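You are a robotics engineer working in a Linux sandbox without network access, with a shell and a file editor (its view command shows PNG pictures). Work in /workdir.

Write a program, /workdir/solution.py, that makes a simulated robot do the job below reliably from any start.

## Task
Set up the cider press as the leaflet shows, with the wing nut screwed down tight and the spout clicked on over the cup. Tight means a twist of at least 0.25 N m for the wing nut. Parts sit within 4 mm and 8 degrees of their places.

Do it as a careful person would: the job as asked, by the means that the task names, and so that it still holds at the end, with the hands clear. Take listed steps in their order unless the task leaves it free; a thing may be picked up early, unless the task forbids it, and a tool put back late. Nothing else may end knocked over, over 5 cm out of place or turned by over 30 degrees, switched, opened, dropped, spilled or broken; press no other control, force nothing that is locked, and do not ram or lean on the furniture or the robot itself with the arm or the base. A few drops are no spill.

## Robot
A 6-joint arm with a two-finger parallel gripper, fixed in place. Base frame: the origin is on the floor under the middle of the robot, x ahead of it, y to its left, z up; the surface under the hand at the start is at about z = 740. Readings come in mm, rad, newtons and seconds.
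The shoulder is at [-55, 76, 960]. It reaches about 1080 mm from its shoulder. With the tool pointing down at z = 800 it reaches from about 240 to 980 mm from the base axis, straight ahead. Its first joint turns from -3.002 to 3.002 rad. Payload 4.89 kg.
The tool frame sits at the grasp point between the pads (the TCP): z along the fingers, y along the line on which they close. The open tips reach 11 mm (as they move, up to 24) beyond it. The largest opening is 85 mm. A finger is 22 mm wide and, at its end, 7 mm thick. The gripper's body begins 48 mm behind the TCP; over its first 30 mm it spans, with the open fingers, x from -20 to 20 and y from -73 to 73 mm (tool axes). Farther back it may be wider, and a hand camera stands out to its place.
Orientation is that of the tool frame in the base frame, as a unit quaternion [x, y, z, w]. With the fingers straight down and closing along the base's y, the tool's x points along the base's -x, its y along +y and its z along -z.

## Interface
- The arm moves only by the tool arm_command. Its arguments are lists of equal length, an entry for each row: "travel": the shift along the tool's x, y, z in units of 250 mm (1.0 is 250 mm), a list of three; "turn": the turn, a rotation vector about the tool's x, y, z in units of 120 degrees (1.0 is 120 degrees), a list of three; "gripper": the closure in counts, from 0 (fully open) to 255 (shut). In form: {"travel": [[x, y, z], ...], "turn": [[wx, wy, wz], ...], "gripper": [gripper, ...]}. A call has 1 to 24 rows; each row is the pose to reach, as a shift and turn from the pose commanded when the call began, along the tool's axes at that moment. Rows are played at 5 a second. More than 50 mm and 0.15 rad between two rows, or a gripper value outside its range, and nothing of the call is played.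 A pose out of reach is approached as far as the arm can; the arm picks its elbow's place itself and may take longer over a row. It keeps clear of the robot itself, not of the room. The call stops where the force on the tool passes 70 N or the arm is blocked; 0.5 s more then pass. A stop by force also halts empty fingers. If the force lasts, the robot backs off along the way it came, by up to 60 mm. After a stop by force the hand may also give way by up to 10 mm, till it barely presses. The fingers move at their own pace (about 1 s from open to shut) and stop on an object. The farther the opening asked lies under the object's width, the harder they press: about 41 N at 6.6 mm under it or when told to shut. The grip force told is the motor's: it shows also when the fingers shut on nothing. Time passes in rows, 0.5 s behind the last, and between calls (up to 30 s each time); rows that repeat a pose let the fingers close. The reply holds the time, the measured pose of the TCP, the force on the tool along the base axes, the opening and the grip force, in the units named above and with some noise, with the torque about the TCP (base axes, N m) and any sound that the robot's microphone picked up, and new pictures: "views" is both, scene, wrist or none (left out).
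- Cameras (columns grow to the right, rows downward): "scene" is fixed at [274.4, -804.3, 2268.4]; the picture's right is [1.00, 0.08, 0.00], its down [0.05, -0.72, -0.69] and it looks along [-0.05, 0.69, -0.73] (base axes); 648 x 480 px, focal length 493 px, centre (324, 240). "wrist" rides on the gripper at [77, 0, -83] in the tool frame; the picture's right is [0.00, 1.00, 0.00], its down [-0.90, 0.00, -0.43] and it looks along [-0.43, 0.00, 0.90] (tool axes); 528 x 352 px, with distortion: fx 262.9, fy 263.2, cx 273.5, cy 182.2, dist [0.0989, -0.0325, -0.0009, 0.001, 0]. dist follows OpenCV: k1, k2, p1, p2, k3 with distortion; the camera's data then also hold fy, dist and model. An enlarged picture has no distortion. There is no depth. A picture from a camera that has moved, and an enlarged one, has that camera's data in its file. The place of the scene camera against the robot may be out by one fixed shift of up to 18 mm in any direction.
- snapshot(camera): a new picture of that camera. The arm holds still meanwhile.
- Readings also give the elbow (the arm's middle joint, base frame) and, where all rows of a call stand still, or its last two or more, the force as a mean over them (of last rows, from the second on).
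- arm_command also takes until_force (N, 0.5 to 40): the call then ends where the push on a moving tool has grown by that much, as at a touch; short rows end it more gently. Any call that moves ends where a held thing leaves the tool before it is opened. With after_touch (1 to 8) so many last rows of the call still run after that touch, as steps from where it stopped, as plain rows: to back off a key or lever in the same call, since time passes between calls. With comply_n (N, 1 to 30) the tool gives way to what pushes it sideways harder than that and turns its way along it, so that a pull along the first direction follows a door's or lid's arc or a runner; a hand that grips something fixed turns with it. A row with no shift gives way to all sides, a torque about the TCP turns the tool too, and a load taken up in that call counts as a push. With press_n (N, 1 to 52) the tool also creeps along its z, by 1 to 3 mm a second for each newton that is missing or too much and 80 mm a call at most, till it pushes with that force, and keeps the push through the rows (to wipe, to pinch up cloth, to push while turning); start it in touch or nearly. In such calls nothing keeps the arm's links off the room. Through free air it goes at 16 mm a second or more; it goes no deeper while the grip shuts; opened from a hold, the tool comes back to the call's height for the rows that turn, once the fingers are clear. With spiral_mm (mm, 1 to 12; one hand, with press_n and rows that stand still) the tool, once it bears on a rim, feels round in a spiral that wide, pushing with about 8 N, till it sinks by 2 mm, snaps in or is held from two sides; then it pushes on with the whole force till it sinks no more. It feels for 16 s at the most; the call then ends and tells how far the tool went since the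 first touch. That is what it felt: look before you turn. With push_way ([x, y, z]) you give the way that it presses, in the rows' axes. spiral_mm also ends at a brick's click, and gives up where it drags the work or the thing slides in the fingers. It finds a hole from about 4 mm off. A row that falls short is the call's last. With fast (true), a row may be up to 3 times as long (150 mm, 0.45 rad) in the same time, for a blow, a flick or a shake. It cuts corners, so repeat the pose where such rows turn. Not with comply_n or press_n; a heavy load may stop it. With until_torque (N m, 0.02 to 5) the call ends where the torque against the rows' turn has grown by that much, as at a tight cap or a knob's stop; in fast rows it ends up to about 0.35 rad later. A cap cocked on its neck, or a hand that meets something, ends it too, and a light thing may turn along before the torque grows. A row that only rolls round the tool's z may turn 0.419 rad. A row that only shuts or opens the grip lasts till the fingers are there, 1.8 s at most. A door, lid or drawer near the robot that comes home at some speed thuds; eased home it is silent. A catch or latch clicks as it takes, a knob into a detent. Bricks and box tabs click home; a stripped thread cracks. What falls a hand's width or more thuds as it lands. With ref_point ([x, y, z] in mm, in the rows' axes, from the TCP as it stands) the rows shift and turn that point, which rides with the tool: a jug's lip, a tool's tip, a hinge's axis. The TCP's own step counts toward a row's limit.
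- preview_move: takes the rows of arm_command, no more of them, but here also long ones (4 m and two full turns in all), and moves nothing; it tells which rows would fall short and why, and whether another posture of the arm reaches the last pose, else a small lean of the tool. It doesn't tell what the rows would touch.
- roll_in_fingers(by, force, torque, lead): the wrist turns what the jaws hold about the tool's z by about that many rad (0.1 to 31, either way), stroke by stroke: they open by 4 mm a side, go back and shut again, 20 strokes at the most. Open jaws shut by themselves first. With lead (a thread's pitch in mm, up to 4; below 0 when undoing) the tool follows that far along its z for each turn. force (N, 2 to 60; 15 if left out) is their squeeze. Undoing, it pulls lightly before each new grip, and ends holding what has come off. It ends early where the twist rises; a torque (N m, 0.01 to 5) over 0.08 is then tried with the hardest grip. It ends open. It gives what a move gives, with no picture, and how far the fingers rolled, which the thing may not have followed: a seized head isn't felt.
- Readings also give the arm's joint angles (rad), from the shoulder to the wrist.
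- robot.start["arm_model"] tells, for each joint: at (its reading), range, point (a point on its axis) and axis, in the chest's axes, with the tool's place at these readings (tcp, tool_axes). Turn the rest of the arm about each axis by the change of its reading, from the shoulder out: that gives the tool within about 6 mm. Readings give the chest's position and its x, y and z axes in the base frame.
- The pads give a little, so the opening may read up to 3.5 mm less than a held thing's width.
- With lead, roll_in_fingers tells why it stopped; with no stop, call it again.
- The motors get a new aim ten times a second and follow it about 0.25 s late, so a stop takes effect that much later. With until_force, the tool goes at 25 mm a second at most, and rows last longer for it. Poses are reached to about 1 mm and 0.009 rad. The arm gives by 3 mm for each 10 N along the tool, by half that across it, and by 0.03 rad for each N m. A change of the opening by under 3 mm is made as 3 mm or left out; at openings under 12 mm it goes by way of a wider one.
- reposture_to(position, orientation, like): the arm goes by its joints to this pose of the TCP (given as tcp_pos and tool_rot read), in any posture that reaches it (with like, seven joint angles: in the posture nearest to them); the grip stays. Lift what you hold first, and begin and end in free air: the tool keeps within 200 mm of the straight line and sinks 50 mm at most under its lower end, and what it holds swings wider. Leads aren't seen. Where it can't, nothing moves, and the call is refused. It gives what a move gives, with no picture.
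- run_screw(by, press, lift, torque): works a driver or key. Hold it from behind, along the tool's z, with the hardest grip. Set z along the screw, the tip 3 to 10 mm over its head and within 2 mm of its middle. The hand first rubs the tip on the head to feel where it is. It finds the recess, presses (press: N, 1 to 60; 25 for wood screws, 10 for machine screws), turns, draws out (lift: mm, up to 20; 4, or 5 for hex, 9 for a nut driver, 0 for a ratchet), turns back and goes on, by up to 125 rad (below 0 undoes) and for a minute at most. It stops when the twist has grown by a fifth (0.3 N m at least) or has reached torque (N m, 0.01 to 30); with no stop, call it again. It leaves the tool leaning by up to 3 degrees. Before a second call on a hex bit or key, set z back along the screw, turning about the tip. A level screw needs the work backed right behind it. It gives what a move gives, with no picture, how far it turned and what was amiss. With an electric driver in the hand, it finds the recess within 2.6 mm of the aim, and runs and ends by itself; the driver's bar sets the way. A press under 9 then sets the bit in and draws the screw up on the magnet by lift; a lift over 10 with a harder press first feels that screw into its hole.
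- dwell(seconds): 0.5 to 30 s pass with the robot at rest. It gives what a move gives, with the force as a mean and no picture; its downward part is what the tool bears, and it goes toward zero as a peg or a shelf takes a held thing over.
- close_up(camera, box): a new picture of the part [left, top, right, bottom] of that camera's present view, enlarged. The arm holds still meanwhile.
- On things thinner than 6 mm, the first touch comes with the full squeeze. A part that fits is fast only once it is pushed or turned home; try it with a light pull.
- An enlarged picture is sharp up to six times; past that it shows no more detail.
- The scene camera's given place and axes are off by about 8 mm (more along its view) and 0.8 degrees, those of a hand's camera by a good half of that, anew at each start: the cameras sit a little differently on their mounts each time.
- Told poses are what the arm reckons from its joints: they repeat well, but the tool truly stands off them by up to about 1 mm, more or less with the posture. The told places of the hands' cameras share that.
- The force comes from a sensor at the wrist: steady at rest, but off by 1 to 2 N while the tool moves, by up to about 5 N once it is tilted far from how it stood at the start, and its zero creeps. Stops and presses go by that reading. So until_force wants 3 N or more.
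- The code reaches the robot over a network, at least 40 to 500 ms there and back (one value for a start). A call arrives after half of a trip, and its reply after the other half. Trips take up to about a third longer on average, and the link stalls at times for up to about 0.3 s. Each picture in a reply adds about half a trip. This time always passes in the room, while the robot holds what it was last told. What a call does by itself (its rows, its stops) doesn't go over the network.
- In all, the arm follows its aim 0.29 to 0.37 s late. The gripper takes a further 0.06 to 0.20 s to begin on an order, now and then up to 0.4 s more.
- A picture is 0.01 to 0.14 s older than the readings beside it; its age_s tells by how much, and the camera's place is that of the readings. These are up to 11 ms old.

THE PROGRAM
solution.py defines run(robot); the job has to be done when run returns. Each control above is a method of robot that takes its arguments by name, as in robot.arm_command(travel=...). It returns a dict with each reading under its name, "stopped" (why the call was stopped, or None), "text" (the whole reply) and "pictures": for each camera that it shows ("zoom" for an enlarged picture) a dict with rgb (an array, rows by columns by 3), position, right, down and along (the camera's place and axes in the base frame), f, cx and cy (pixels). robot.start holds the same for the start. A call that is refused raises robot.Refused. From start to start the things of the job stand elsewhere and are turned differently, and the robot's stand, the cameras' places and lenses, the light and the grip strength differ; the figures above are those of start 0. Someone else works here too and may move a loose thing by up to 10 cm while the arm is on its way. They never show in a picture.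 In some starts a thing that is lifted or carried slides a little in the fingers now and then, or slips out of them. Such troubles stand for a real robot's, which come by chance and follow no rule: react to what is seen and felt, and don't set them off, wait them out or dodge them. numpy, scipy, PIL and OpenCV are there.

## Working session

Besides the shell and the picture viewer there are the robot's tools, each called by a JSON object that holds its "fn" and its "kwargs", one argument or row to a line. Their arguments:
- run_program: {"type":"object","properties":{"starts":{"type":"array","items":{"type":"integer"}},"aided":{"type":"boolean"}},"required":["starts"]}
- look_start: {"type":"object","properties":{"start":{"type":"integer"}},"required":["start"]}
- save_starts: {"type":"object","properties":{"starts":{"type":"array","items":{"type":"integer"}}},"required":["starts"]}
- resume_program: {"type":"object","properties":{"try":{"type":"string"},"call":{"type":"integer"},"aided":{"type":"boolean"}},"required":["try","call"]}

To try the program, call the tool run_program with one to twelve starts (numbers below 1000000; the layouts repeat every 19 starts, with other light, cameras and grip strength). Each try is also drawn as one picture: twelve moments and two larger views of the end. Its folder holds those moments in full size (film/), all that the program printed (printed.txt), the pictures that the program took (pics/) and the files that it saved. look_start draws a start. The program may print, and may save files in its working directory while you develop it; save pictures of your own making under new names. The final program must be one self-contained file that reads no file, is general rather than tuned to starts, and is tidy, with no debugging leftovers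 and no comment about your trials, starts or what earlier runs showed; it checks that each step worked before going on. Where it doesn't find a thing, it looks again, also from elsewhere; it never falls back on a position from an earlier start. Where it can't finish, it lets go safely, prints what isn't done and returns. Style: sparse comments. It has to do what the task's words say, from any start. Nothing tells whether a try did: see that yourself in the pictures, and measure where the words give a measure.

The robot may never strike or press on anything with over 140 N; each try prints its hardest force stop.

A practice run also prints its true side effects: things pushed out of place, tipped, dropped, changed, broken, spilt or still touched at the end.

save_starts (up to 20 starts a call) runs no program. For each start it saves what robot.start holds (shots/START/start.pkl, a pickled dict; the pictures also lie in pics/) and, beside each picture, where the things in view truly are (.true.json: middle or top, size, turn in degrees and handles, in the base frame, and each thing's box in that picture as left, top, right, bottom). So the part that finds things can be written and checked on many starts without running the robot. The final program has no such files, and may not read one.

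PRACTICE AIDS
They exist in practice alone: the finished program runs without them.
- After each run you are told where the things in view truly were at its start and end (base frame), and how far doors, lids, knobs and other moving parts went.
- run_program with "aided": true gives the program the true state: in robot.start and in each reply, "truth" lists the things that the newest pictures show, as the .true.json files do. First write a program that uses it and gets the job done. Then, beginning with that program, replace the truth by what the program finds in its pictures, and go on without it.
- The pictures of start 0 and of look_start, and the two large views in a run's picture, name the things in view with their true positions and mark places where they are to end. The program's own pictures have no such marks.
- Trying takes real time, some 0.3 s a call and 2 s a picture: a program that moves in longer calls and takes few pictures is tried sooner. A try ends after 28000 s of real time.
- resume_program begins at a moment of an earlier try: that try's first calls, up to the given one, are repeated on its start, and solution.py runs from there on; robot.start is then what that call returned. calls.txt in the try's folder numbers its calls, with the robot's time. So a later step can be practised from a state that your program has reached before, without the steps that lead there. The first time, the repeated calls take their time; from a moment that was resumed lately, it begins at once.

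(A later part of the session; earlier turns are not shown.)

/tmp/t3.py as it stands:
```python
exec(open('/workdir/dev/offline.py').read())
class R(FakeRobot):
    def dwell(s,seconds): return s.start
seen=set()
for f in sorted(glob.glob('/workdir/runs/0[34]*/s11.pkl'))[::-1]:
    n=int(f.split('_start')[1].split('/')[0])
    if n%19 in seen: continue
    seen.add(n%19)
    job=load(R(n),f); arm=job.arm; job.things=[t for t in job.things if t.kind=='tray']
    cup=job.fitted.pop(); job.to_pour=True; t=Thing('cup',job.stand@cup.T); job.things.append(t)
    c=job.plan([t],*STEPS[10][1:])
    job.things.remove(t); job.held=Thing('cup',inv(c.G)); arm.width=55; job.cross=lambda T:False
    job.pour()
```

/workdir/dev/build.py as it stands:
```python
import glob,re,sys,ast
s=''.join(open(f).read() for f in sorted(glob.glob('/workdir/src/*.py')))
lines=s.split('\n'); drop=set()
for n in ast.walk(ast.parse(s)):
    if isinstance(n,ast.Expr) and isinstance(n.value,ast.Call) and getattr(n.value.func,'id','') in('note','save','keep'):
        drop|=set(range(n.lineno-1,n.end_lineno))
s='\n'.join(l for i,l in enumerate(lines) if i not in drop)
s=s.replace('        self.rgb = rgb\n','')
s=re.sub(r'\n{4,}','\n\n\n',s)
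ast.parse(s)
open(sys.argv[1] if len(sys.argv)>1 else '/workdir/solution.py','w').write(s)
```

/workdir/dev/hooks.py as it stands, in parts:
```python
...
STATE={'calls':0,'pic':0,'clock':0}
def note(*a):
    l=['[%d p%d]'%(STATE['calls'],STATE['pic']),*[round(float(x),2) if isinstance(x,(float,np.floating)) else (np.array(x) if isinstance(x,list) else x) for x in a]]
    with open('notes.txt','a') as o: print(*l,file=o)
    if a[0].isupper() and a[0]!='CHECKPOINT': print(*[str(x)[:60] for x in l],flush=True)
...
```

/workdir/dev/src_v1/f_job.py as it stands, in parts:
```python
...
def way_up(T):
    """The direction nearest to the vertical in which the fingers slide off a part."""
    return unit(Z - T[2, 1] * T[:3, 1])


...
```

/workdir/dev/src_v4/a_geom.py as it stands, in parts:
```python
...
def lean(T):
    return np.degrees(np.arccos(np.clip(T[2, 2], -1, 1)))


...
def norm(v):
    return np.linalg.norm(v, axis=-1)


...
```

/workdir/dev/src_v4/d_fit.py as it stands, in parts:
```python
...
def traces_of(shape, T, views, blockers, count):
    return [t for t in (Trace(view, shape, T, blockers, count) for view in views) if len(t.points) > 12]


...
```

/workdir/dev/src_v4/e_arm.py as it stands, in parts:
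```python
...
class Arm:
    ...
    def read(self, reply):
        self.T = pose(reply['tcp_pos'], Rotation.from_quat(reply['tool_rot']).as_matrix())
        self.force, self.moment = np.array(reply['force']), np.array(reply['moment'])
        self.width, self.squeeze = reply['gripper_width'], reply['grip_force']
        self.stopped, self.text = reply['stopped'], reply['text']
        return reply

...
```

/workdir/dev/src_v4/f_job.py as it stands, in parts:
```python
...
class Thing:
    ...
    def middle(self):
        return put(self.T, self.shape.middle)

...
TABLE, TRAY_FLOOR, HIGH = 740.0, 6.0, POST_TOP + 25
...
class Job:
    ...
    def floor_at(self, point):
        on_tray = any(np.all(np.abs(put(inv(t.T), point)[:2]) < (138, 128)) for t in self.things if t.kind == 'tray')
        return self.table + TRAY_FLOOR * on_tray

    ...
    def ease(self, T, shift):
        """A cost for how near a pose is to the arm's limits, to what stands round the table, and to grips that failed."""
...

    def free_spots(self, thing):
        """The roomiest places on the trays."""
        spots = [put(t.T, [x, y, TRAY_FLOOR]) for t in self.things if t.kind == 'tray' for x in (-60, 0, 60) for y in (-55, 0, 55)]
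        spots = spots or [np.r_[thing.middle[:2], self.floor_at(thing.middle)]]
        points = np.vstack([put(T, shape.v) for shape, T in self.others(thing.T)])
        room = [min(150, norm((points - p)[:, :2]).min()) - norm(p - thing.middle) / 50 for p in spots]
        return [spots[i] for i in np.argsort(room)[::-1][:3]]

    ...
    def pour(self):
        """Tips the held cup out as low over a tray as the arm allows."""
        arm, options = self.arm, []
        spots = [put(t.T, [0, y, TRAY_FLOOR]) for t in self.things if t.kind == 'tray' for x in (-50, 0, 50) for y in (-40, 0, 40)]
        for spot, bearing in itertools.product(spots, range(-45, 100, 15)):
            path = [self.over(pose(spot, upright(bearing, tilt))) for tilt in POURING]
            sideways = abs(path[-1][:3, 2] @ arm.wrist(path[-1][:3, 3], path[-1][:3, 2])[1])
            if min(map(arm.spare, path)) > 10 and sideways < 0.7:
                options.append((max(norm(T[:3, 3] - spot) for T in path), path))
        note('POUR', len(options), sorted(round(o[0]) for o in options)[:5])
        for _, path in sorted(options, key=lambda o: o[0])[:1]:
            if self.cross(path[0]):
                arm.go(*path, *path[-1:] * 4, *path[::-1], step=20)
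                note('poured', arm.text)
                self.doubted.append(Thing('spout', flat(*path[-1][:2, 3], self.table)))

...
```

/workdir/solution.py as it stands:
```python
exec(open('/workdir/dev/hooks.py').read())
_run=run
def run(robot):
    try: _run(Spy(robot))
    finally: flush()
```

```bash
cd /workdir; python3 dev/build.py solution.py; cp solution.py dev/fallback4.py; wc solution.py; ls runs/044_start104 | grep -v 'fit_' | head -30; sed -n 1,580p solution.py
```

```text
 1796 11729 90065 solution.py
calls.txt
film
film.png
log.txt
notes.txt
pics
printed.txt
s1.pkl
s10.pkl
s11.pkl
s12.pkl
s2.pkl
s3.pkl
s4.pkl
s5.pkl
s6.pkl
s7.pkl
s8.pkl
s9.pkl
solution.py
"""Sets up the cider press: finds each part by fitting its outline in the hand camera's
pictures, plans a grip that is free at both ends, and seats the part by touch."""
import collections
import contextlib
import itertools

import cv2
import numpy as np
from scipy.spatial.transform import Rotation

X, Y, Z = np.eye(3)


# ---------------------------------------------------------------- poses

def turn(vector):
    return Rotation.from_rotvec(vector).as_matrix()


def about(axis, degrees):
    return turn(np.radians(degrees) * np.asarray(axis, float))


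def rotvec(R):
    return Rotation.from_matrix(R).as_rotvec()


def pose(p=(0, 0, 0), R=np.eye(3)):
    T = np.eye(4)
    T[:3, :3], T[:3, 3] = R, p
    return T


def flat(x, y, z, heading=0.0):
    return pose((x, y, z), about(Z, heading))


def inv(T):
    return pose(-T[:3, :3].T @ T[:3, 3], T[:3, :3].T)


def put(T, points):
    return np.asarray(points, float) @ T[:3, :3].T + T[:3, 3]


def moved(T, shift):
    return pose(T[:3, 3] + shift, T[:3, :3])


def nudged(T, d):
    return pose(T[:3, 3] + d[:3], turn(d[3:]) @ T[:3, :3])


def apart(T, U):
    """The nudge that takes U to T."""
    return np.r_[T[:3, 3] - U[:3, 3], rotvec(T[:3, :3] @ U[:3, :3].T)]


def lever(offset):
    """Turns a small nudge about one point into the same nudge about a point this far from it."""
    M = np.eye(6)
    M[:3, 3:] = np.cross(offset, np.eye(3))
    return M


def heading(T):
    return np.degrees(np.arctan2(T[1, 0], T[0, 0]))


def lean(T):
    return np.degrees(np.arccos(np.clip(T[2, 2], -1, 1)))


def wrap(angle, period=360.0):
    return (angle + period / 2) % period - period / 2


def norm(v):
    return np.linalg.norm(v, axis=-1)


def unit(v):
    return v / np.maximum(norm(v), 1e-12)[..., None]


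# ---------------------------------------------------------------- shapes

def prism(outline, lo, hi, axes='xyz'):
    """An outline in the first two axes, drawn out from lo to hi along the third."""
    n = len(outline)
    v = np.array([(a, b, c) for c in (lo, hi) for a, b in outline], float)
    faces = [list(range(n))[::-1], list(range(n, 2 * n))]
    faces += [[i, (i + 1) % n, (i + 1) % n + n, i + n] for i in range(n)]
    return v[:, [axes.index(a) for a in 'xyz']], faces


def box(x0, x1, y0, y1, z0, z1):
    return prism([(x0, y0), (x1, y0), (x1, y1), (x0, y1)], z0, z1)


def lathe(profile, n=32, span=None):
    """A closed (radius, height) profile swept round z, fully or over a span of degrees."""
    m = len(profile)
    a = np.radians(np.linspace(*span, n + 1) if span else np.arange(n) * 360 / n)
    v = np.array([(r * np.cos(t), r * np.sin(t), z) for t in a for r, z in profile])
    faces = [[i * m + j, (i + 1) % len(a) * m + j, (i + 1) % len(a) * m + (j + 1) % m, i * m + (j + 1) % m]
             for i in range(n) for j in range(m)]
    if span:
        faces += [list(range(m)), list(range(n * m, n * m + m))[::-1]]
    return v, faces


def placed(solid, T):
    return put(T, solid[0]), solid[1]


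def both_ways(solid):
    return [solid, placed(solid, flat(0, 0, 0, 180))]


def mirrored(half):
    return list(half) + [(-a, b) for a, b in half[::-1]]


class Shape:
    """A union of closed solids, with what is needed to tell which edges a camera sees."""

    def __init__(self, *solids):
        self.solids = solids
        verts, faces = [], []
        for v, fs in solids:
            volume = sum(np.linalg.det(v[[f[0], f[i], f[i + 1]]]) for f in fs for i in range(1, len(f) - 1))
            faces += [[i + len(verts) for i in (f if volume > 0 else f[::-1])] for f in fs]
            verts += list(v)
        self.v = v = np.array(verts)
        fan = np.array([(k, f[0], f[i], f[i + 1]) for k, f in enumerate(faces) for i in range(1, len(f) - 1)])
        self.owner, self.tris = fan[:, 0], fan[:, 1:]
        a, b, c = v[self.tris].transpose(1, 0, 2)
        area = np.cross(b - a, c - a)
        total = np.zeros((len(faces), 3))
        np.add.at(total, self.owner, area)
        self.normals = unit(total)
        self.anchors = v[[f[0] for f in faces]]
        self.signs = np.sign(np.sum(area * self.normals[self.owner], 1))
        sides = {}
        for k, f in enumerate(faces):
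            for i, j in zip(f, f[1:] + f[:1]):
                sides.setdefault((min(i, j), max(i, j)), []).append(k)
        self.edges, self.sides = np.array(list(sides)), np.array(list(sides.values()))
        self.sharp = np.sum(self.normals[self.sides[:, 0]] * self.normals[self.sides[:, 1]], 1) < 0.85
        self.middle = (v.min(0) + v.max(0)) / 2
        self.radius = norm(v - self.middle).max()
        self.clouds = {}

    def facing(self, eye):
        return np.sum(self.normals * (eye - self.anchors), 1) > 0

    def hides(self, eye, points, slack=0.5):
        use = self.facing(eye)[self.owner]
        a, b, c = (self.v[self.tris[use]] - eye).transpose(1, 0, 2)
        sign = self.signs[use]
        d = points - eye
        d = (d * (1 - slack / norm(d))[:, None]).astype(np.float32)
        hit = np.ones((len(d), len(a)), bool)
        for p, q in ((a, b), (b, c), (c, a)):
            hit &= d @ (np.cross(p, q) * sign[:, None]).T.astype(np.float32) < 0
        n = self.normals[self.owner[use]]
        hit &= d @ n.T.astype(np.float32) < np.sum(n * a, 1)
        return hit @ sign > 0.5

    def outline(self, eye, spacing):
        """Points on the edges seen from eye, as (edge, share of its length)."""
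        front = self.facing(eye)[self.sides]
        edge = np.flatnonzero((front[:, 0] != front[:, 1]) | (front[:, 0] & self.sharp))
        a, b = self.v[self.edges[edge]].transpose(1, 0, 2)
        length = norm(np.cross(b - a, unit(a - eye))) + 1e-9
        ends = np.cumsum(length)
        at = np.arange(spacing / 2, ends[-1], spacing)
        i = np.searchsorted(ends, at)
        edge, share = edge[i], 1 - (ends[i] - at) / length[i]
        seen = ~self.hides(eye, self.on(edge, share)[0])
        return edge[seen], share[seen]

    def on(self, edge, share):
        a, b = self.v[self.edges[edge]].transpose(1, 0, 2)
        return a + (b - a) * share[:, None], unit(b - a)

    def cloud(self, step=2.5):
        """Points all over the surface."""
        if step not in self.clouds:
            points = []
            for i, j in self.edges:
                n = int(norm(self.v[i] - self.v[j]) / step) + 2
                points.append(np.linspace(self.v[i], self.v[j], n))
            for k in np.flatnonzero(self.normals[:, 2] > 0.9):
                corners = self.v[self.tris[self.owner == k]]
                lo, hi = corners.min((0, 1)), corners.max((0, 1))
                grid = np.mgrid[lo[0]:hi[0]:2 * step, lo[1]:hi[1]:2 * step].reshape(2, -1).T
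                count = np.zeros(len(grid))
                for tri, sign in zip(corners[:, :, :2], self.signs[self.owner == k]):
                    e, d = np.roll(tri, -1, 0) - tri, grid[:, None] - tri
                    count += sign * np.all(sign * (e[:, 0] * d[..., 1] - e[:, 1] * d[..., 0]) > 0, 1)
                grid = grid[count > 0.5]
                points.append(np.c_[grid, np.full(len(grid), (lo[2] + hi[2]) / 2)])
            points = np.vstack(points)
            self.clouds[step] = points[np.unique(np.round(points / step * 1.5), axis=0, return_index=True)[1]]
        return self.clouds[step]


# ---------------------------------------------------------------- the press and its parts (mm)

def notched(length, top):
    return [(13, top), (14, top - 4), (34, top - 4), (35.1, top), (length, top)]


def hubbed(radius, thickness, hub):
    return Shape(lathe([(7.7, 0), (radius, 0), (radius, thickness), (hub, thickness), (hub, 20), (8.7, 20), (7.7, 19)], 32))


def tray_shape(a, b):
    def ring(inset):
        r = 18 - inset
        return [(sx * (a - 18) + r * np.cos(t), sy * (b - 18) + r * np.sin(t))
                for k, (sx, sy) in enumerate(((1, 1), (-1, 1), (-1, -1), (1, -1)))
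                for t in np.radians(90 * k + np.linspace(0, 90, 5))]
    rings = [[(x, y, z) for x, y in ring(inset)] for inset, z in ((3, 0), (0, 10), (2, 14), (6, 14), (10, 6))]
    n = len(rings[0])
    faces = [[k * n + i, k * n + (i + 1) % n, (k + 1) * n + (i + 1) % n, (k + 1) * n + i] for k in range(4) for i in range(n)]
    return Shape((np.vstack(rings), faces + [list(range(n))[::-1], list(range(4 * n, 5 * n))]))


POST_TOP = 223.4
RING_Y = -124.2
ARC = np.radians(np.linspace(9, 171, 19))
TUB = Shape(*[placed(box(54.1, 59.9, -7.7, 7.7, 0, 75), flat(0, 0, 0, 18 * i)) for i in range(20)],
            lathe([(12, 1), (54.1, 1), (54.1, 56.3), (12, 56.3)], 20))
LUGS = Shape(*both_ways(box(44.6, 54.1, -7, 7, 56, 72.2)), *both_ways(box(59.9, 74, -6.1, 6.1, 2.8, 19.6)))
SHAPES = {
    'stand': Shape(
        box(-90, 90, -158, 90, 0, 13),
        lathe([(78, 67), (82.3, 67), (82.3, 83.1), (78, 83.1)], 30, (-78.75, 258.75)),
        lathe([(0.01, 62), (80.6, 62), (80.6, 67.1), (0.01, 67.1)]),
        lathe([(0.01, 67), (7, 67), (7, 218.8), (4.55, POST_TOP), (0.01, POST_TOP)], 16),
        placed(lathe([(23, 13), (28.2, 13), (28.2, 17.3), (24.2, 17.3), (23, 15.5)], 24), flat(0, RING_Y, 0)),
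        prism(mirrored([(17.9, 57.8), (17.9, 77.4), (14.95, 77.4), (14.95, 63.2)]), -94.2, -79, 'xzy'),
        *[solid for k in (1, -1) for solid in both_ways(
            prism([(13.1 * k, 67), (13.1 * k, 83), (9.5 * k, 83), (7.15 * k, 79), (7.15 * k, 67)], 66, 78, 'yzx'))]),
    'drain plate': hubbed(62.4, 4, 10.5),
    'basket': Shape(*TUB.solids, *LUGS.solids),
    'half board': Shape(
        prism(52.5 * np.c_[np.cos(ARC), np.sin(ARC)], 0, 13.6),
        prism(mirrored(notched(40.25, 28) + [(40.25, 13.6)]), 14.9, 33.05, 'xzy')),
    'block': Shape(prism(mirrored(notched(41.15, 22) + [(x, 22 - z) for x, z in notched(41.15, 22)[::-1]]),
                         -9.08, 9.08, 'xzy')),
    'pressure plate': hubbed(33.1, 7, 14.05),
    'wing nut': Shape(
        lathe([(7.4, 0), (14.15, 0), (14.15, 20), (8.5, 20), (7.4, 18.9)], 24),
        *both_ways(prism([(12.5, 2.4), (34.8, 13), (37.2, 26), (26.1, 29), (12.5, 20)], -3.55, 3.55, 'xzy'))),
    'cup': Shape(lathe([(0.01, 0), (22, 0), (22, 7.4), (26.6, 16.5), (27.6, 31), (27.65, 40), (24.5, 40),
                        (19.1, 4.9), (0.01, 4.9)], 28)),
    'spout': Shape(prism(mirrored([(6.1, -17.4), (14, -9.4), (14, 18)]), 0, 3.1),
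                   box(11.1, 14, -1.9, 17, 3.1, 24), box(-14, -11.1, -1.9, 17, 3.1, 24)),
    'tray': tray_shape(145, 135),
}
# The turn after which a thing looks the same again; 0 for round ones.
PERIOD = {'stand': 360, 'drain plate': 0, 'basket': 180, 'half board': 360, 'block': 180, 'pressure plate': 0,
          'wing nut': 180, 'cup': 0, 'spout': 360, 'tray': 180}


# ---------------------------------------------------------------- pictures

BINS = 12


def edge_maps(image):
    """For each of BINS directions, how surely an edge of that direction passes through each pixel."""
    gx, gy = (cv2.Sobel(image, cv2.CV_32F, *d, scale=1 / 8) for d in ((1, 0), (0, 1)))
    a, b = np.sum(gx * gx - gy * gy, 2), np.sum(2 * gx * gy, 2)
    power = np.hypot(a, b) + 1e-9
    size = np.sqrt(power)
    ridge = np.clip(1.6 * size / (cv2.dilate(size, np.ones((5, 5))) + 1e-6) - 0.45, 0, 1)
    strength = np.clip((size - 0.012) / 0.07, 0, 1) ** 0.5 * ridge
    angles = np.arange(BINS) * 2 * np.pi / BINS
    return [(200 * strength * np.maximum((a * np.cos(t) + b * np.sin(t)) / power, 0) ** 3).astype(np.uint8) for t in angles]


def bin_of(ways):
    return np.round((np.arctan2(ways[:, 1], ways[:, 0]) / np.pi + 0.5) * BINS).astype(int) % BINS


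class View:
    """A picture without distortion; told is the camera's pose as the robot gives it."""

    def __init__(self, picture):
        self.told = pose(picture['position'], np.column_stack([picture[k] for k in ('right', 'down', 'along')]))
        self.told[:3, :3] = Rotation.from_matrix(self.told[:3, :3]).as_matrix()
        self.f = np.array([picture['f'], picture.get('fy', picture['f'])], float)
        self.c = np.array([picture['cx'], picture['cy']], float) - 0.5
        rgb = np.ascontiguousarray(picture['rgb'])
        if np.any(picture.get('dist', 0)):
            K = np.array([[self.f[0], 0, self.c[0]], [0, self.f[1], self.c[1]], [0, 0, 1]])
            rgb = cv2.undistort(rgb, K, np.array(picture['dist'], float))
        self.size = np.array(rgb.shape[1::-1])
        self.tone = np.log(cv2.GaussianBlur(rgb.astype(np.float32), (0, 0), 0.8) + 25)
        self.maps, self.blockers = {}, []
        self.correct(np.eye(4))

    def correct(self, mount):
        self.T = self.told @ mount
        self.eye = self.T[:3, 3]

    def local(self, points):
        return (points - self.eye) @ self.T[:3, :3]

    def pixel(self, points):
        q = self.local(points)
        return q[..., :2] / np.maximum(q[..., 2:], 1.0) * self.f + self.c

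    def ground(self, pixels, z):
        xy = (np.asarray(pixels, float) - self.c) / self.f
        d = np.concatenate([xy, np.ones_like(xy[..., :1])], -1) @ self.T[:3, :3].T
        return self.eye + d * (z - self.eye[2]) / d[..., 2:]

    def inside(self, pixels, margin=3):
        return np.all((pixels > margin) & (pixels < self.size - 1 - margin), -1)

    def scale(self, point):
        """Pixels to the millimetre there."""
        return self.f[0] / max(self.local(point)[2], 30.0)

    def edges(self, width):
        """The edge maps, smeared over this many pixels and with an empty border."""
        if width not in self.maps:
            if width == 0:
                self.maps[0] = edge_maps(self.tone)
            else:
                disc = cv2.getStructuringElement(cv2.MORPH_ELLIPSE, (2 * width - 1, 2 * width - 1))
                maps = [cv2.GaussianBlur(cv2.dilate(m, disc), (0, 0), 0.6 * width) for m in self.edges(0)]
                self.maps[width] = np.pad(maps, ((0, 0), (1, 1), (1, 1)))
        return self.maps[width]

    def sample(self, image, pixels):
        return cv2.remap(image, pixels.astype(np.float32), None, cv2.INTER_LINEAR, borderMode=cv2.BORDER_REPLICATE)


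class Trace:
    """The visible edge points of a posed shape in one view, and the picture's edges beside them."""

    def __init__(self, view, shape, T, blockers=(), count=350):
        self.view = view
        eye = put(inv(T), view.eye)
        spacing = max(2.5 / view.scale(put(T, shape.middle)), shape.radius * 12 / count)
        edge, share = shape.outline(eye, spacing)
        world = put(T, shape.on(edge, share)[0])
        seen = view.inside(view.pixel(world), 6) & (view.local(world)[:, 2] > 20)
        for other, U in (*view.blockers, *blockers):
            seen[seen] = ~other.hides(put(inv(U), view.eye), put(inv(U), world[seen]))
        self.edge, self.share = edge[seen], share[seen]
        self.points, self.ways = shape.on(self.edge, self.share)
        self.shown = seen.mean() if len(seen) else 0.0

    def match(self, T, reach):
        """For each point: the offset in pixels to the likeliest edge within reach, and its strength."""
        view = self.view
        self.world = put(T, self.points)
        self.at = view.pixel(self.world)
        way = unit(view.pixel(put(T, self.points + 0.2 * self.ways)) - self.at)
        self.across = way[:, ::-1] * [1, -1]
        k = int(np.ceil(reach)) + 3
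        steps = np.arange(-k, k + 1.0)
        line = self.at[:, None] + steps[:, None] * self.across[:, None]
        rows = [view.sample(view.tone, line + s * way[:, None]) for s in (-2, 0, 2)]
        band = sum(rows) / 3
        slope = norm(band[:, 2:] - band[:, :-2]) / 2
        slope -= 0.5 * norm(rows[2] - rows[0])[:, 1:-1] / 4
        mid, left, right = slope[:, 1:-1], slope[:, :-2], slope[:, 2:]
        offset = steps[2:-2] + 0.5 * (right - left) / np.maximum(2 * mid - left - right, 1e-6)
        peak = (mid >= left) & (mid > right) & (np.abs(offset) <= reach + 0.5)
        strength = np.where(peak, np.clip((mid - 0.008) / 0.06, 0, None) ** 0.5, 0)
        merit = np.minimum(strength, 1.6) * np.exp(-0.5 * (np.where(peak, offset, 0) / (0.6 * reach + 0.3)) ** 2)
        best = merit.argmax(1)
        i = np.arange(len(best))
        self.strength = np.minimum(strength[i, best], 1) * view.inside(self.at)
        self.offset = np.where(self.strength > 0, offset[i, best], 0)

    def weights(self, width):
        return self.strength / (1 + (self.offset / width) ** 2) ** 2

    def slopes(self):
        """How the offset across each edge changes with a shift of its point, in base axes."""
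        q = self.view.local(self.world)
        g = self.across * self.view.f / q[:, 2:]
        return np.c_[g, -np.sum(g * q[:, :2], 1) / q[:, 2]] @ self.view.T[:3, :3].T


def agreement(trace, T):
    """For each point of a trace, how well an edge in the picture bears it out (0 to 1)."""
    width = max(0.8, 0.3 * trace.view.scale(T[:3, 3]))
    trace.match(T, 2 * width)
    return trace.strength * np.exp(-0.5 * (trace.offset / width) ** 2)


def traces_of(shape, T, views, blockers, count):
    return [t for t in (Trace(view, shape, T, blockers, count) for view in views) if len(t.points) > 12]


def search(traces, T, spread, size):
    """The best pose near T, out of a swarm that is drawn together round by round."""
    random = np.random.default_rng(0)
    tables = []
    for t in traces:
        t.match(T, 1)
        use = np.linspace(0, len(t.at) - 1, min(len(t.at), 220 // len(traces) + 30)).astype(int)
        flow = [t.view.pixel(put(nudged(T, 0.01 * d), t.points[use])) - t.at[use] for d in spread.T]
        tables.append((t.view, t.at[use] + 1.5, bin_of(t.across[use, ::-1] * [-1, 1]), np.float32(flow) * 100))
    scale = np.mean([t.view.scale(T[:3, 3]) for t in traces])
    effect = np.mean([np.sqrt(np.mean(flow ** 2, (1, 2))) for *_, flow in tables], 0) + 1e-9
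    swarm = random.normal(size=(6000, 6)).astype(np.float32)
    swarm[0] = 0
    for share in (1, 0.7, 0.5, 0.35, 0.25):
        width = int(np.clip(round(share * scale * np.clip(size / 25, 1.2, 2.5)), 1, 9))
        merit = -0.004 * np.sum(swarm ** 2, 1)
        for view, at, bins, flow in tables:
            i, j = (np.clip((at[:, k] + swarm @ flow[..., k]).astype(int), 0, view.size[k] + 1) for k in (0, 1))
            merit += view.edges(width)[bins, j, i].mean(1) / 200 / len(tables)
        best = swarm[np.argsort(-merit)[:80]]
        jitter = random.normal(size=(2000, 6)) * np.minimum(0.5, 0.6 * width / effect)
        swarm = np.vstack([best, np.repeat(best, 25, 0) + jitter]).astype(np.float32)
    return nudged(T, spread @ best[0])


def fit(shape, belief, views, doubt, frame=None, blockers=(), count=350):
    """Moves a shape onto the edges in the views. doubt: how far it may be from the belief, in mm along
    and degrees about the frame's axes. Returns the pose and how well the pictures bear it out."""
    frame = pose(belief[:3, 3]) if frame is None else frame
    spread = lever(belief[:3, 3] - frame[:3, 3]) @ np.kron(np.eye(2), frame[:3, :3])
    spread = spread * np.maximum(np.r_[doubt[:3], np.radians(doubt[3:])], 1e-4)
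    prior = np.linalg.inv(spread @ spread.T)
    traces = traces_of(shape, belief, views, blockers, count)
    if not traces:
        return belief, 0.0
    T = search(traces, belief, spread, shape.radius)
    traces = traces_of(shape, T, views, blockers, count)
    if not traces:
        return T, 0.0
    for reach in (1.5, 1.5, 1.2, 1, 0.8, 0.8, 0.6, 0.6):
        A = prior.copy()
        b = -prior @ apart(T, belief)
        for t in traces:
            pixels = max(1.5, reach * t.view.scale(T[:3, 3]))
            t.match(T, pixels)
            g = t.slopes()
            J = np.c_[g, np.cross(t.world - T[:3, 3], g)]
            w = t.weights(max(0.8, pixels / 2)) * min(1, 80 / len(g)) / max(1, pixels / 3) ** 2
            A += J.T @ (J * w[:, None])
            b += J.T @ (w * t.offset)
        T = nudged(T, np.linalg.solve(A, b))
    return T, float(np.concatenate([agreement(t, T) for t in traces]).mean())


def by_lugs(poses, views, blockers):
    """The basket's staves look the same after a turn by any number of them; its lugs tell how it stands."""
    def merit(U):
        return sum(np.sum(agreement(t, U) - 0.3) for t in traces_of(LUGS, U, views, [(TUB, U), *blockers], 700))

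    return max((T @ flat(0, 0, 0, a) for T in poses for a in range(0, 180, 18)), key=merit)


class Plan:
    """A view redrawn as seen from straight above, level by level, as maps of edge direction.
    The edges of known things count less."""

    def __init__(self, view, z, cell, around=None, extent=900, known=()):
        self.view, self.z, self.cell, self.maps = view, z, cell, {}
        self.weight = np.ones(view.tone.shape[:2], np.float32)
        for shape, T in known:
            width = max(2, round(1.5 * view.scale(T[:3, 3])))
            for i, j in view.pixel(put(T, Trace(view, shape, T, count=3000).points)):
                cv2.circle(self.weight, (round(i), round(j)), width, 0.4, -1)
        w, h = view.size
        corners = view.ground([(0, 0), (w, 0), (w, h), (0, h)], z)[:, :2]
        middle = view.ground((w / 2, h / 2), z) if around is None else np.r_[around[:2], z]
        self.lo = np.maximum(corners.min(0), middle[:2] - extent)
        hi = np.maximum(np.minimum(corners.max(0), middle[:2] + extent), self.lo + 4 * cell)
        self.grid = np.stack(np.meshgrid(*[np.arange(a, b, cell) for a, b in zip(self.lo, hi)]), -1)
        blur = 0.4 * cell * view.scale(middle)
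        self.tone = cv2.GaussianBlur(view.tone, (0, 0), blur) if blur > 0.8 else view.tone

    def edges(self, level):
        if level not in self.maps:
            at = self.view.pixel(np.dstack([self.grid, np.full(self.grid.shape[:2], self.z + level)]))
            maps = edge_maps(self.view.sample(self.tone, at))
            weight = self.view.sample(self.weight, at) * self.view.inside(at)
            self.maps[level] = [cv2.dilate((m * weight).astype(np.uint8), np.ones((3, 3))) for m in maps]
        return self.maps[level]

    def candidates(self, shape, period, count, rest=np.eye(4)):
        """The best places for a shape that stands at this height, by its edges as seen from above."""
        eye = put(inv(rest), put(rest, shape.middle) + [0.3, 0.2, 3000])
        points, ways = shape.on(*shape.outline(eye, max(2 * self.cell, shape.radius / 14)))
        points, ways = put(rest, points), ways @ rest[:3, :3].T
        keep = np.flatnonzero(np.abs(ways[:, 2]) < 0.7)
        keep = keep[np.linspace(0, len(keep) - 1, min(len(keep), 160)).astype(int)]
        points, ways = points[keep], ways[keep]
        middle = put(rest, shape.middle) * [1, 1, 0]
        points = points - middle
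        pad = int(norm(points[:, :2]).max() / self.cell) + 2
        levels = (np.round(points[:, 2] / 4) * 4).astype(int)
        maps = {k: [np.pad(m, pad) for m in self.edges(k)] for k in set(levels)}
        h, w = self.grid.shape[:2]
        best, best_heading = np.zeros((h, w), np.uint16), np.zeros((h, w))
        for angle in np.linspace(0, period, max(1, int(np.radians(period) * pad / 2.5)), endpoint=False):
            R = about(Z, angle)
            cells = np.round(points @ R.T / self.cell).astype(int) + pad
            total = np.zeros((h, w), np.uint16)
            for (i, j, _), level, k in zip(cells, levels, bin_of(ways @ R.T)):
                total += maps[level][k][j:j + h, i:i + w]
            best_heading[total > best] = angle
            np.maximum(best, total, out=best)
        smooth = cv2.GaussianBlur(best.astype(np.float32), (0, 0), 0.7) + best
        found = []
        for _ in range(count):
            j, i = np.unravel_index(smooth.argmax(), smooth.shape)
            T = flat(*self.grid[j, i], self.z, best_heading[j, i]) @ pose(-middle) @ rest
            found.append((T, best[j, i] / 200 / len(points)))
            cv2.circle(smooth, (int(i), int(j)), max(3, pad // 4), 0, -1)
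        return found


def fit_mount(shape, T, views, mount):
    """Finds how the camera really sits on the hand, and the pose of a level shape seen in all views."""
    sigma = np.r_[[1e3, 1e3, 5], [1e-5, 1e-5, 10], [6] * 3, np.radians([0.6] * 3)]
    marks = [(view, seen, shape.v[::max(1, len(shape.v) // 60)]) for view, seen in views]
    start = T

    def step(rows):
        nonlocal T, mount
        A = np.diag(sigma ** -2.0)
        b = -A @ np.r_[T[:3, 3] - start[:3, 3], 0, 0, 0, mount[:3, 3], rotvec(mount[:3, :3])]
        for view, world, g, offset, w in rows:
            local = g @ view.T[:3, :3]
            J = np.c_[g, np.cross(world - T[:3, 3], g), -local, -np.cross(view.local(world), local)]
            A += J.T @ (J * w[:, None])
            b += J.T @ (w * offset)
        d = np.linalg.solve(A, b)
        T, mount = nudged(T, d[:6]), mount @ pose(d[6:9], turn(d[9:]))
        for view, _ in views:
            view.correct(mount)

    local = [view.local(put(seen, points)) for view, seen, points in marks]
    for _ in range(4):
        rows = []
        for (view, _, points), q in zip(marks, local):
            world = put(T, points)
            miss = q - view.local(world)
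            for k, weight in enumerate((1, 1, 0.3)):
                g = np.tile(view.T[:3, k], (len(world), 1))
                rows.append((view, world, g, miss[:, k], np.full(len(world), 0.1 * weight)))
        step(rows)
    traces = [Trace(view, shape, T, count=700) for view, _ in views]
    for reach in (2, 2, 1.5, 1.5, 1, 1, 1, 0.8, 0.8, 0.8):
        rows = []
        for t in traces:
            pixels = max(1.5, reach * t.view.scale(T[:3, 3]))
            t.match(T, pixels)
            rows.append((t.view, t.world, t.slopes(), t.offset, t.weights(max(0.8, pixels / 2)) * 80 / len(t.world)))
        step(rows)
    return T, mount, [float(agreement(t, T).mean()) for t in traces]


# ---------------------------------------------------------------- arm

KNUCKLE = 65.0
# Leaning farther than this to the forearm's side, the hand meets the arm.
FOLDED = -np.sin(np.radians(53))
# Turned beyond the one angle, the upper arm may lean back by the other before it meets the robot's mast.
MAST_TURN, MAST_LEAN = 0.52, 0.26
JITTER = np.diag([0.45] * 3 + [0.004] * 3) ** 2
```

```bash
cd /workdir; for r in runs/044*; do echo $r $(grep twist $r/notes.txt | tail -1 | cut -c1-60) $(grep ' nut ' $r/notes.txt | grep -v 'wing nut' | tail -1 | cut -c1-70) $(grep ' push ' $r/notes.txt | tail -1 | cut -c1-90); done
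```

```text
runs/044_start104 [414 p78] twist 32.0 0.49 [0.25 0.06 0.32] [2.6 1.2 1.6] [-0 [417 p79] nut [-0.5 0.1 0.43] 0.31 0.87 [486 p89] push [-0.45 0.08 -1.84] [-5.8 -2.4 16.4] True
runs/044_start105 [621 p118] twist 52.0 0.59 [ 0.27 0.19 -0.37] [ 2.7 0.3 -0 [624 p119] nut [-1.05 -0.54 0.34] 0.54 0.81 [705 p134] push [-0.7 -0.59 -2.04] [-4.5 -2.3 13.8] True
runs/044_start106 [409 p74] twist 28.0 0.46 [0.1 0.32 0.12] [-2.1 -0.1 1.5] [412 p75] nut [-0.31 -0.5 0.08] 0.3 0.87 [481 p85] push [-0.62 -0.83 -1.57] [-6. -2.5 16.2] True
runs/044_start107 [406 p72] twist 52.0 0.48 [ 0.48 0.34 -0.22] [6.3 1.3 0.1] [409 p73] nut [-0.28 -0.94 0.3 ] 0.43 0.83 [477 p83] push [ 1.52 0.78 -2.01] [-3.3 -0.3 15.5] True
runs/044_start108 [416 p76] twist 76.0 0.48 [ 0.28 0.04 -0.42] [ 0.1 -0.1 0. [419 p77] nut [-0.71 -0.11 0.4 ] 0.49 0.81 [487 p87] push [ 0.61 0.61 -1.81] [-1.8 -2.2 15.6] True
runs/044_start109 [421 p72] twist 60.0 0.6 [ 0.36 -0.04 -0.09] [-2.7 0.7 -0.4 [424 p73] nut [-0.47 -0.46 -0.29] 0.17 0.9 [495 p83] push [-1. -1.34 -1.88] [-8.3 -2.5 17.7] True
runs/044_start110 [449 p84] twist 44.0 0.46 [-0.13 -0.17 -0.44] [-2.8 -1. 0. [452 p85] nut [ 0.33 -0.02 0.1 ] 0.18 0.88 [528 p97] push [-0.87 -1.62 -0.81] [-4.8 -3.1 16.4] True
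runs/044_start111 [420 p72] twist 48.0 0.5 [ 0.08 0.43 -0.14] [ 0.2 -1.2 3.7 [423 p73] nut [-1.37 -0.22 -0.08] 0.4 0.88 [494 p83] push [-0.91 -0.22 -1.84] [-9.7 -1. 14.2] True
runs/044_start112 [430 p79] twist 48.0 0.46 [ 0.05 0.1 -0.04] [-1.5 -0.4 1. [433 p80] nut [-0.03 0.08 0.48] 0.37 0.85 [534 p98] push [-0.22 -0.25 -2.04] [-4.7 -0.4 14.4] True
runs/044_start113 [413 p72] twist 56.0 0.66 [ 0.49 0.19 -0.63] [ 2.9 -1.8 -0. [416 p73] nut [-0.47 -0.32 -0.18] 0.43 0.88 [485 p83] push [-0.6 -0.25 1.62] [-5.1 -1.1 9.4] True
runs/044_start114 [425 p79] twist 68.0 0.46 [-0.26 -0.19 0.21] [ 0.3 -0.2 3. [428 p80] nut [-0.81 -0.12 0.4 ] 0.34 0.85 [509 p94] push [-0.56 -1.08 -0.62] [-7.5 -2.7 13.6] True
runs/044_start115 [415 p74] twist 32.0 0.52 [ 0.02 -0.28 0.44] [0.1 0. 4. ] [418 p75] nut [ 0.08 -0.09 0.07] 0.15 0.88 [488 p85] push [ 0.08 -0.63 -2.06] [-5.7 -1. 16.1] True
```

```bash
cd /workdir; python3 - <<'E'
import ast,re
s=open('solution.py').read()
t=ast.parse(s)
names=[n.id for n in ast.walk(t) if isinstance(n,ast.Name) and isinstance(n.ctx,ast.Load)]+[n.attr for n in ast.walk(t) if isinstance(n,ast.Attribute) and isinstance(n.ctx,ast.Load)]
for n in ast.walk(t):
    if isinstance(n,(ast.FunctionDef,ast.ClassDef)) and n.name not in names and not n.name.startswith('__'): print('unused def',n.name)
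    if isinstance(n,ast.Attribute) and isinstance(n.ctx,ast.Store) and n.attr not in names: print('unused attr',n.attr)
for f in ast.walk(t):
    if isinstance(f,ast.FunctionDef):
        st={n.id for n in ast.walk(f) if isinstance(n,ast.Name) and isinstance(n.ctx,ast.Store)}|{a.arg for a in f.args.args}
        ld={n.id for n in ast.walk(f) if isinstance(n,ast.Name) and isinstance(n.ctx,ast.Load)}
        if st-ld-{'_','self'}: print(f.name,st-ld-{'_','self'})
for n in t.body:
    if isinstance(n,ast.Assign):
        for x in ast.walk(n.targets[0]):
            if isinstance(x,ast.Name) and x.id not in names: print('unused const',x.id)
for i,l in enumerate(s.split('\n'),1):
    if len(l)>128: print(i,len(l),l)
print(re.findall(r'open\(|pickle|truth|STATE|note\(|save\(|traceback|print\(.*',s))
E
python3 -m pyflakes solution.py 2>&1 | head; grep -n '#' solution.py | grep -v -- '-----'
```

```text
unused def run
pour {'x'}
1242 129         found.sort(key=lambda t: (0.3 - t.score) * sum(len(trace.points) for trace in traces_of(shape, t.T, views, others, 350)))
1397 131         spots = [put(t.T, [x, y, TRAY_FLOOR]) for t in self.things if t.kind == 'tray' for x in (-60, 0, 60) for y in (-55, 0, 55)]
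1417 135                 options.append((cost + righting + np.radians(180 - lean(T)) ** 2 + self.ease(T, 45 * way_up(T)), G, width, opening, U))
1717 131         spots = [put(t.T, [0, y, TRAY_FLOOR]) for t in self.things if t.kind == 'tray' for x in (-50, 0, 50) for y in (-40, 0, 40)]
["print('The cider press is set up.')", "print(f'Stopped: {trouble}. Not done:', ', '.join(kind for kind, *_ in STEPS[len(job.fitted):]))", "print(f'The hand is not clear: {trouble}')"]
python3.13: No module named pyflakes
265:# The turn after which a thing looks the same again; 0 for round ones.
574:# Leaning farther than this to the forearm's side, the hand meets the arm.
576:# Turned beyond the one angle, the upper arm may lean back by the other before it meets the robot's mast.
757:        # The camera's told place may be shifted against the tool's; only its axes are taken as told.
771:# The tool's tilts that take the cup from upright to tipped out.
935:# A part to take, the tool's pose in its frame, the width held, the opening, and where the tool sets it aside.
937:# The leaflet's steps: the part, its seat in the stand's frame, and the height at which it first meets something.
```

```bash
cd /workdir; python3 - <<'E'
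s=open('src/f_job.py').read()
def rep(a,b):
    global s
    assert s.count(a)==1,(a,s.count(a))
    s=s.replace(a,b)
rep('''    def free_spots(self, thing):
        """The roomiest places on the trays."""
        spots = [put(t.T, [x, y, TRAY_FLOOR]) for t in self.things if t.kind == 'tray' for x in (-60, 0, 60) for y in (-55, 0, 55)]
        spots = spots or [np.r_[thing.middle[:2], self.floor_at(thing.middle)]]
''','''    def tray_spots(self):
        trays = [t.T for t in self.things if t.kind == 'tray']
        return [put(T, [x, y, TRAY_FLOOR]) for T in trays for x in (-60, 0, 60) for y in (-55, 0, 55)]

    def free_spots(self, thing):
        """The roomiest places on the trays."""
        spots = self.tray_spots() or [np.r_[thing.middle[:2], self.floor_at(thing.middle)]]
''')
rep('''        spots = [put(t.T, [0, y, TRAY_FLOOR]) for t in self.things if t.kind == 'tray' for x in (-50, 0, 50) for y in (-40, 0, 40)]
        for spot, bearing in itertools.product(spots, range(-45, 100, 15)):''','''        for spot, bearing in itertools.product(self.tray_spots(), range(-45, 100, 15)):''')
rep('''                options.append((max(norm(T[:3, 3] - spot) for T in path), path))''','''                from_front = put(inv(self.bench), spot)[1]
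                options.append((max(norm(T[:3, 3] - spot) for T in path) - from_front / 10, path))''')
rep('''                options.append((cost + righting + np.radians(180 - lean(T)) ** 2 + self.ease(T, 45 * way_up(T)), G, width, opening, U))''',
'''                cost += righting + np.radians(180 - lean(T)) ** 2 + self.ease(T, 45 * way_up(T))
                options.append((cost, G, width, opening, U))''')
rep('''        found.sort(key=lambda t: (0.3 - t.score) * sum(len(trace.points) for trace in traces_of(shape, t.T, views, others, 350)))''',
'''        found.sort(key=lambda t: (0.3 - t.score) * sum(len(u.points) for u in traces_of(shape, t.T, views, others, 350)))''')
open('src/f_job.py','w').write(s)
E
time python3 /tmp/t3.py | grep POUR
```

```text
    POUR 35 [140, 143, 147, 148, 149]
    POUR 30 [142, 142, 147, 147, 147]
    POUR 30 [143, 149, 150, 159, 159]
    POUR 29 [144, 149, 150, 159, 159]
    POUR 42 [141, 141, 146, 146, 149]
    POUR 15 [141, 147, 149, 149, 150]
    POUR 34 [143, 149, 149, 150, 150]
    POUR 8 [146, 148, 149, 150, 150]
    POUR 3 [144, 145, 148]
    POUR 26 [143, 148, 149, 150, 150]
    POUR 15 [146, 147, 148, 148, 149]
    POUR 34 [142, 143, 146, 147, 148]
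    POUR 35 [142, 143, 145, 147, 148]
    POUR 19 [145, 148, 149, 150, 150]
    POUR 28 [143, 147, 159, 159, 159]
    POUR 42 [141, 142, 146, 146, 149]
    POUR 23 [144, 160, 160, 160, 160]
    POUR 25 [146, 147, 147, 147, 161]
    POUR 17 [142, 147, 147, 148, 149]
real	0m54.209s
user	0m54.097s
sys	0m0.248s
```

```bash
cd /workdir; cp runs/043_start99/solution.py solution.py; cat solution.py
```

```text
exec(open('/workdir/dev/hooks.py').read())
def run(robot):
    job=load(Spy(robot),'/workdir/runs/041_start99/slip636.pkl')
    try:
        job.arm.jaws(85)
        job.doubted.append(Thing('spout',job.stand@flat(0,-102,250)))
        any(job.hunt('spout', site) for site in job.sites(job.doubted[-1].middle))
        for step in STEPS[11:]: job.step(*step)
        print('done'); job.withdraw()
    finally: flush()
```

{"fn": "resume_program", "kwargs": {
  "try": "041_start99",
  "call": 636
}}

```text
start 99: the program ran to its end; ended at 1867 s after 205 calls; force stops 0; side effects: none; picture: runs/045_start99/film.png
truly, at the start (base frame, mm): cider press stand middle [614.0, 317.0, 852.0], turned -45.0 degrees; drain plate middle [404.0, 413.0, 756.0], turned -41.0 degrees; apple pulp basket middle [385.0, 581.0, 783.0], turned -41.0 degrees; half board middle [818.0, 228.0, 760.0], turned -45.0 degrees; half board middle [914.0, 132.0, 760.0], turned -45.0 degrees; press block middle [689.0, 175.0, 757.0], turned -137.0 degrees; press block middle [703.0, 106.0, 757.0], turned -120.0 degrees; press block middle [817.0, -8.0, 757.0], turned 103.0 degrees; press block middle [792.0, 61.0, 757.0], turned 45.0 degrees; pressure plate middle [872.0, 45.0, 756.0], turned -45.0 degrees; cider cup middle [491.0, 504.0, 766.0], turned -41.0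 degrees; wing nut middle [713.0, -34.0, 754.0], turned 4.0 degrees; juice spout middle [331.0, 490.0, 758.0], turned -180.0 degrees; painted tray middle [801.0, 115.0, 747.0], turned -45.0 degrees
truly, at the end (base frame, mm): cider press stand middle [614.0, 317.0, 852.0], turned -45.0 degrees; drain plate middle [639.0, 341.0, 818.0], turned -35.0 degrees; apple pulp basket middle [639.0, 341.0, 849.0], turned -45.0 degrees; half board middle [660.0, 363.0, 885.0], turned -45.0 degrees; half board middle [618.0, 320.0, 885.0], turned 134.0 degrees; press block middle [623.0, 324.0, 916.0], turned -44.0 degrees; press block middle [655.0, 358.0, 916.0], turned -44.0 degrees; press block middle [656.0, 324.0, 902.0], turned 45.0 degrees; press block middle [622.0, 358.0, 902.0], turned 45.0 degrees; pressure plate middle [639.0, 341.0, 937.0], turned 46.0 degrees; cider cup middle [552.0, 253.0, 774.0], turned -30.0 degrees; wing nut middle [638.0, 341.0, 961.0], turned 140.0 degrees; juice spout middle [568.0, 271.0, 816.0], turned -45.0 degrees; painted tray middle [801.0, 115.0, 747.0], turned -45.0 degrees; painted tray middle [390.0, 503.0, 747.0], turned -41.0 degrees
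[15 p6] EXAMINED spout [   2. -126.   34.] 90 0.74
[32 p8] POUR 35 [142 143 145 147 148]
[68 p17] EXAMINED spout [-230.  -68.   23.] 95 0.67
[69 p17] PLAN ASIDE spout 1.85 1669 (np.float64(28.0), 1)
[73 p18] PLAN ASIDE spout 1.87 1631 (np.float64(28.0), 1)
[83 p19] SLIP spout [-232.  -69.   57.]
[100 p25] EXAMINED spout [-166.  -37.   19.] 177 0.67
[101 p25] PLAN ASIDE spout 8.95 2738 (np.float64(28.0), 67)
[106 p26] PLAN ASIDE spout 8.92 2850 (np.float64(28.0), 67)
[117 p27] SLIP spout [-213.  -59.   50.]
[134 p33] EXAMINED spout [-189.  -83.   15.] 126 0.73
[135 p33] PLAN ASIDE spout 3.3 935 (np.float64(28.0), 10)
[139 p34] PLAN ASIDE spout 3.37 932 (np.float64(28.0), 10)
[162 p38] EXAMINED spout [-234.  -57.   18.] 1 0.64
done
```

```bash
cd /workdir; python3 dev/build.py solution.py; cp solution.py dev/final1.py; python3 -c "
import ast;s=open('solution.py').read();ast.parse(s);print(max(map(len,s.split('\n'))), 'note(' in s, 'open(' in s)"; md5sum solution.py
```

```text
127 False False
a138cffe0cdc845182484f99631d4faf  solution.py
```

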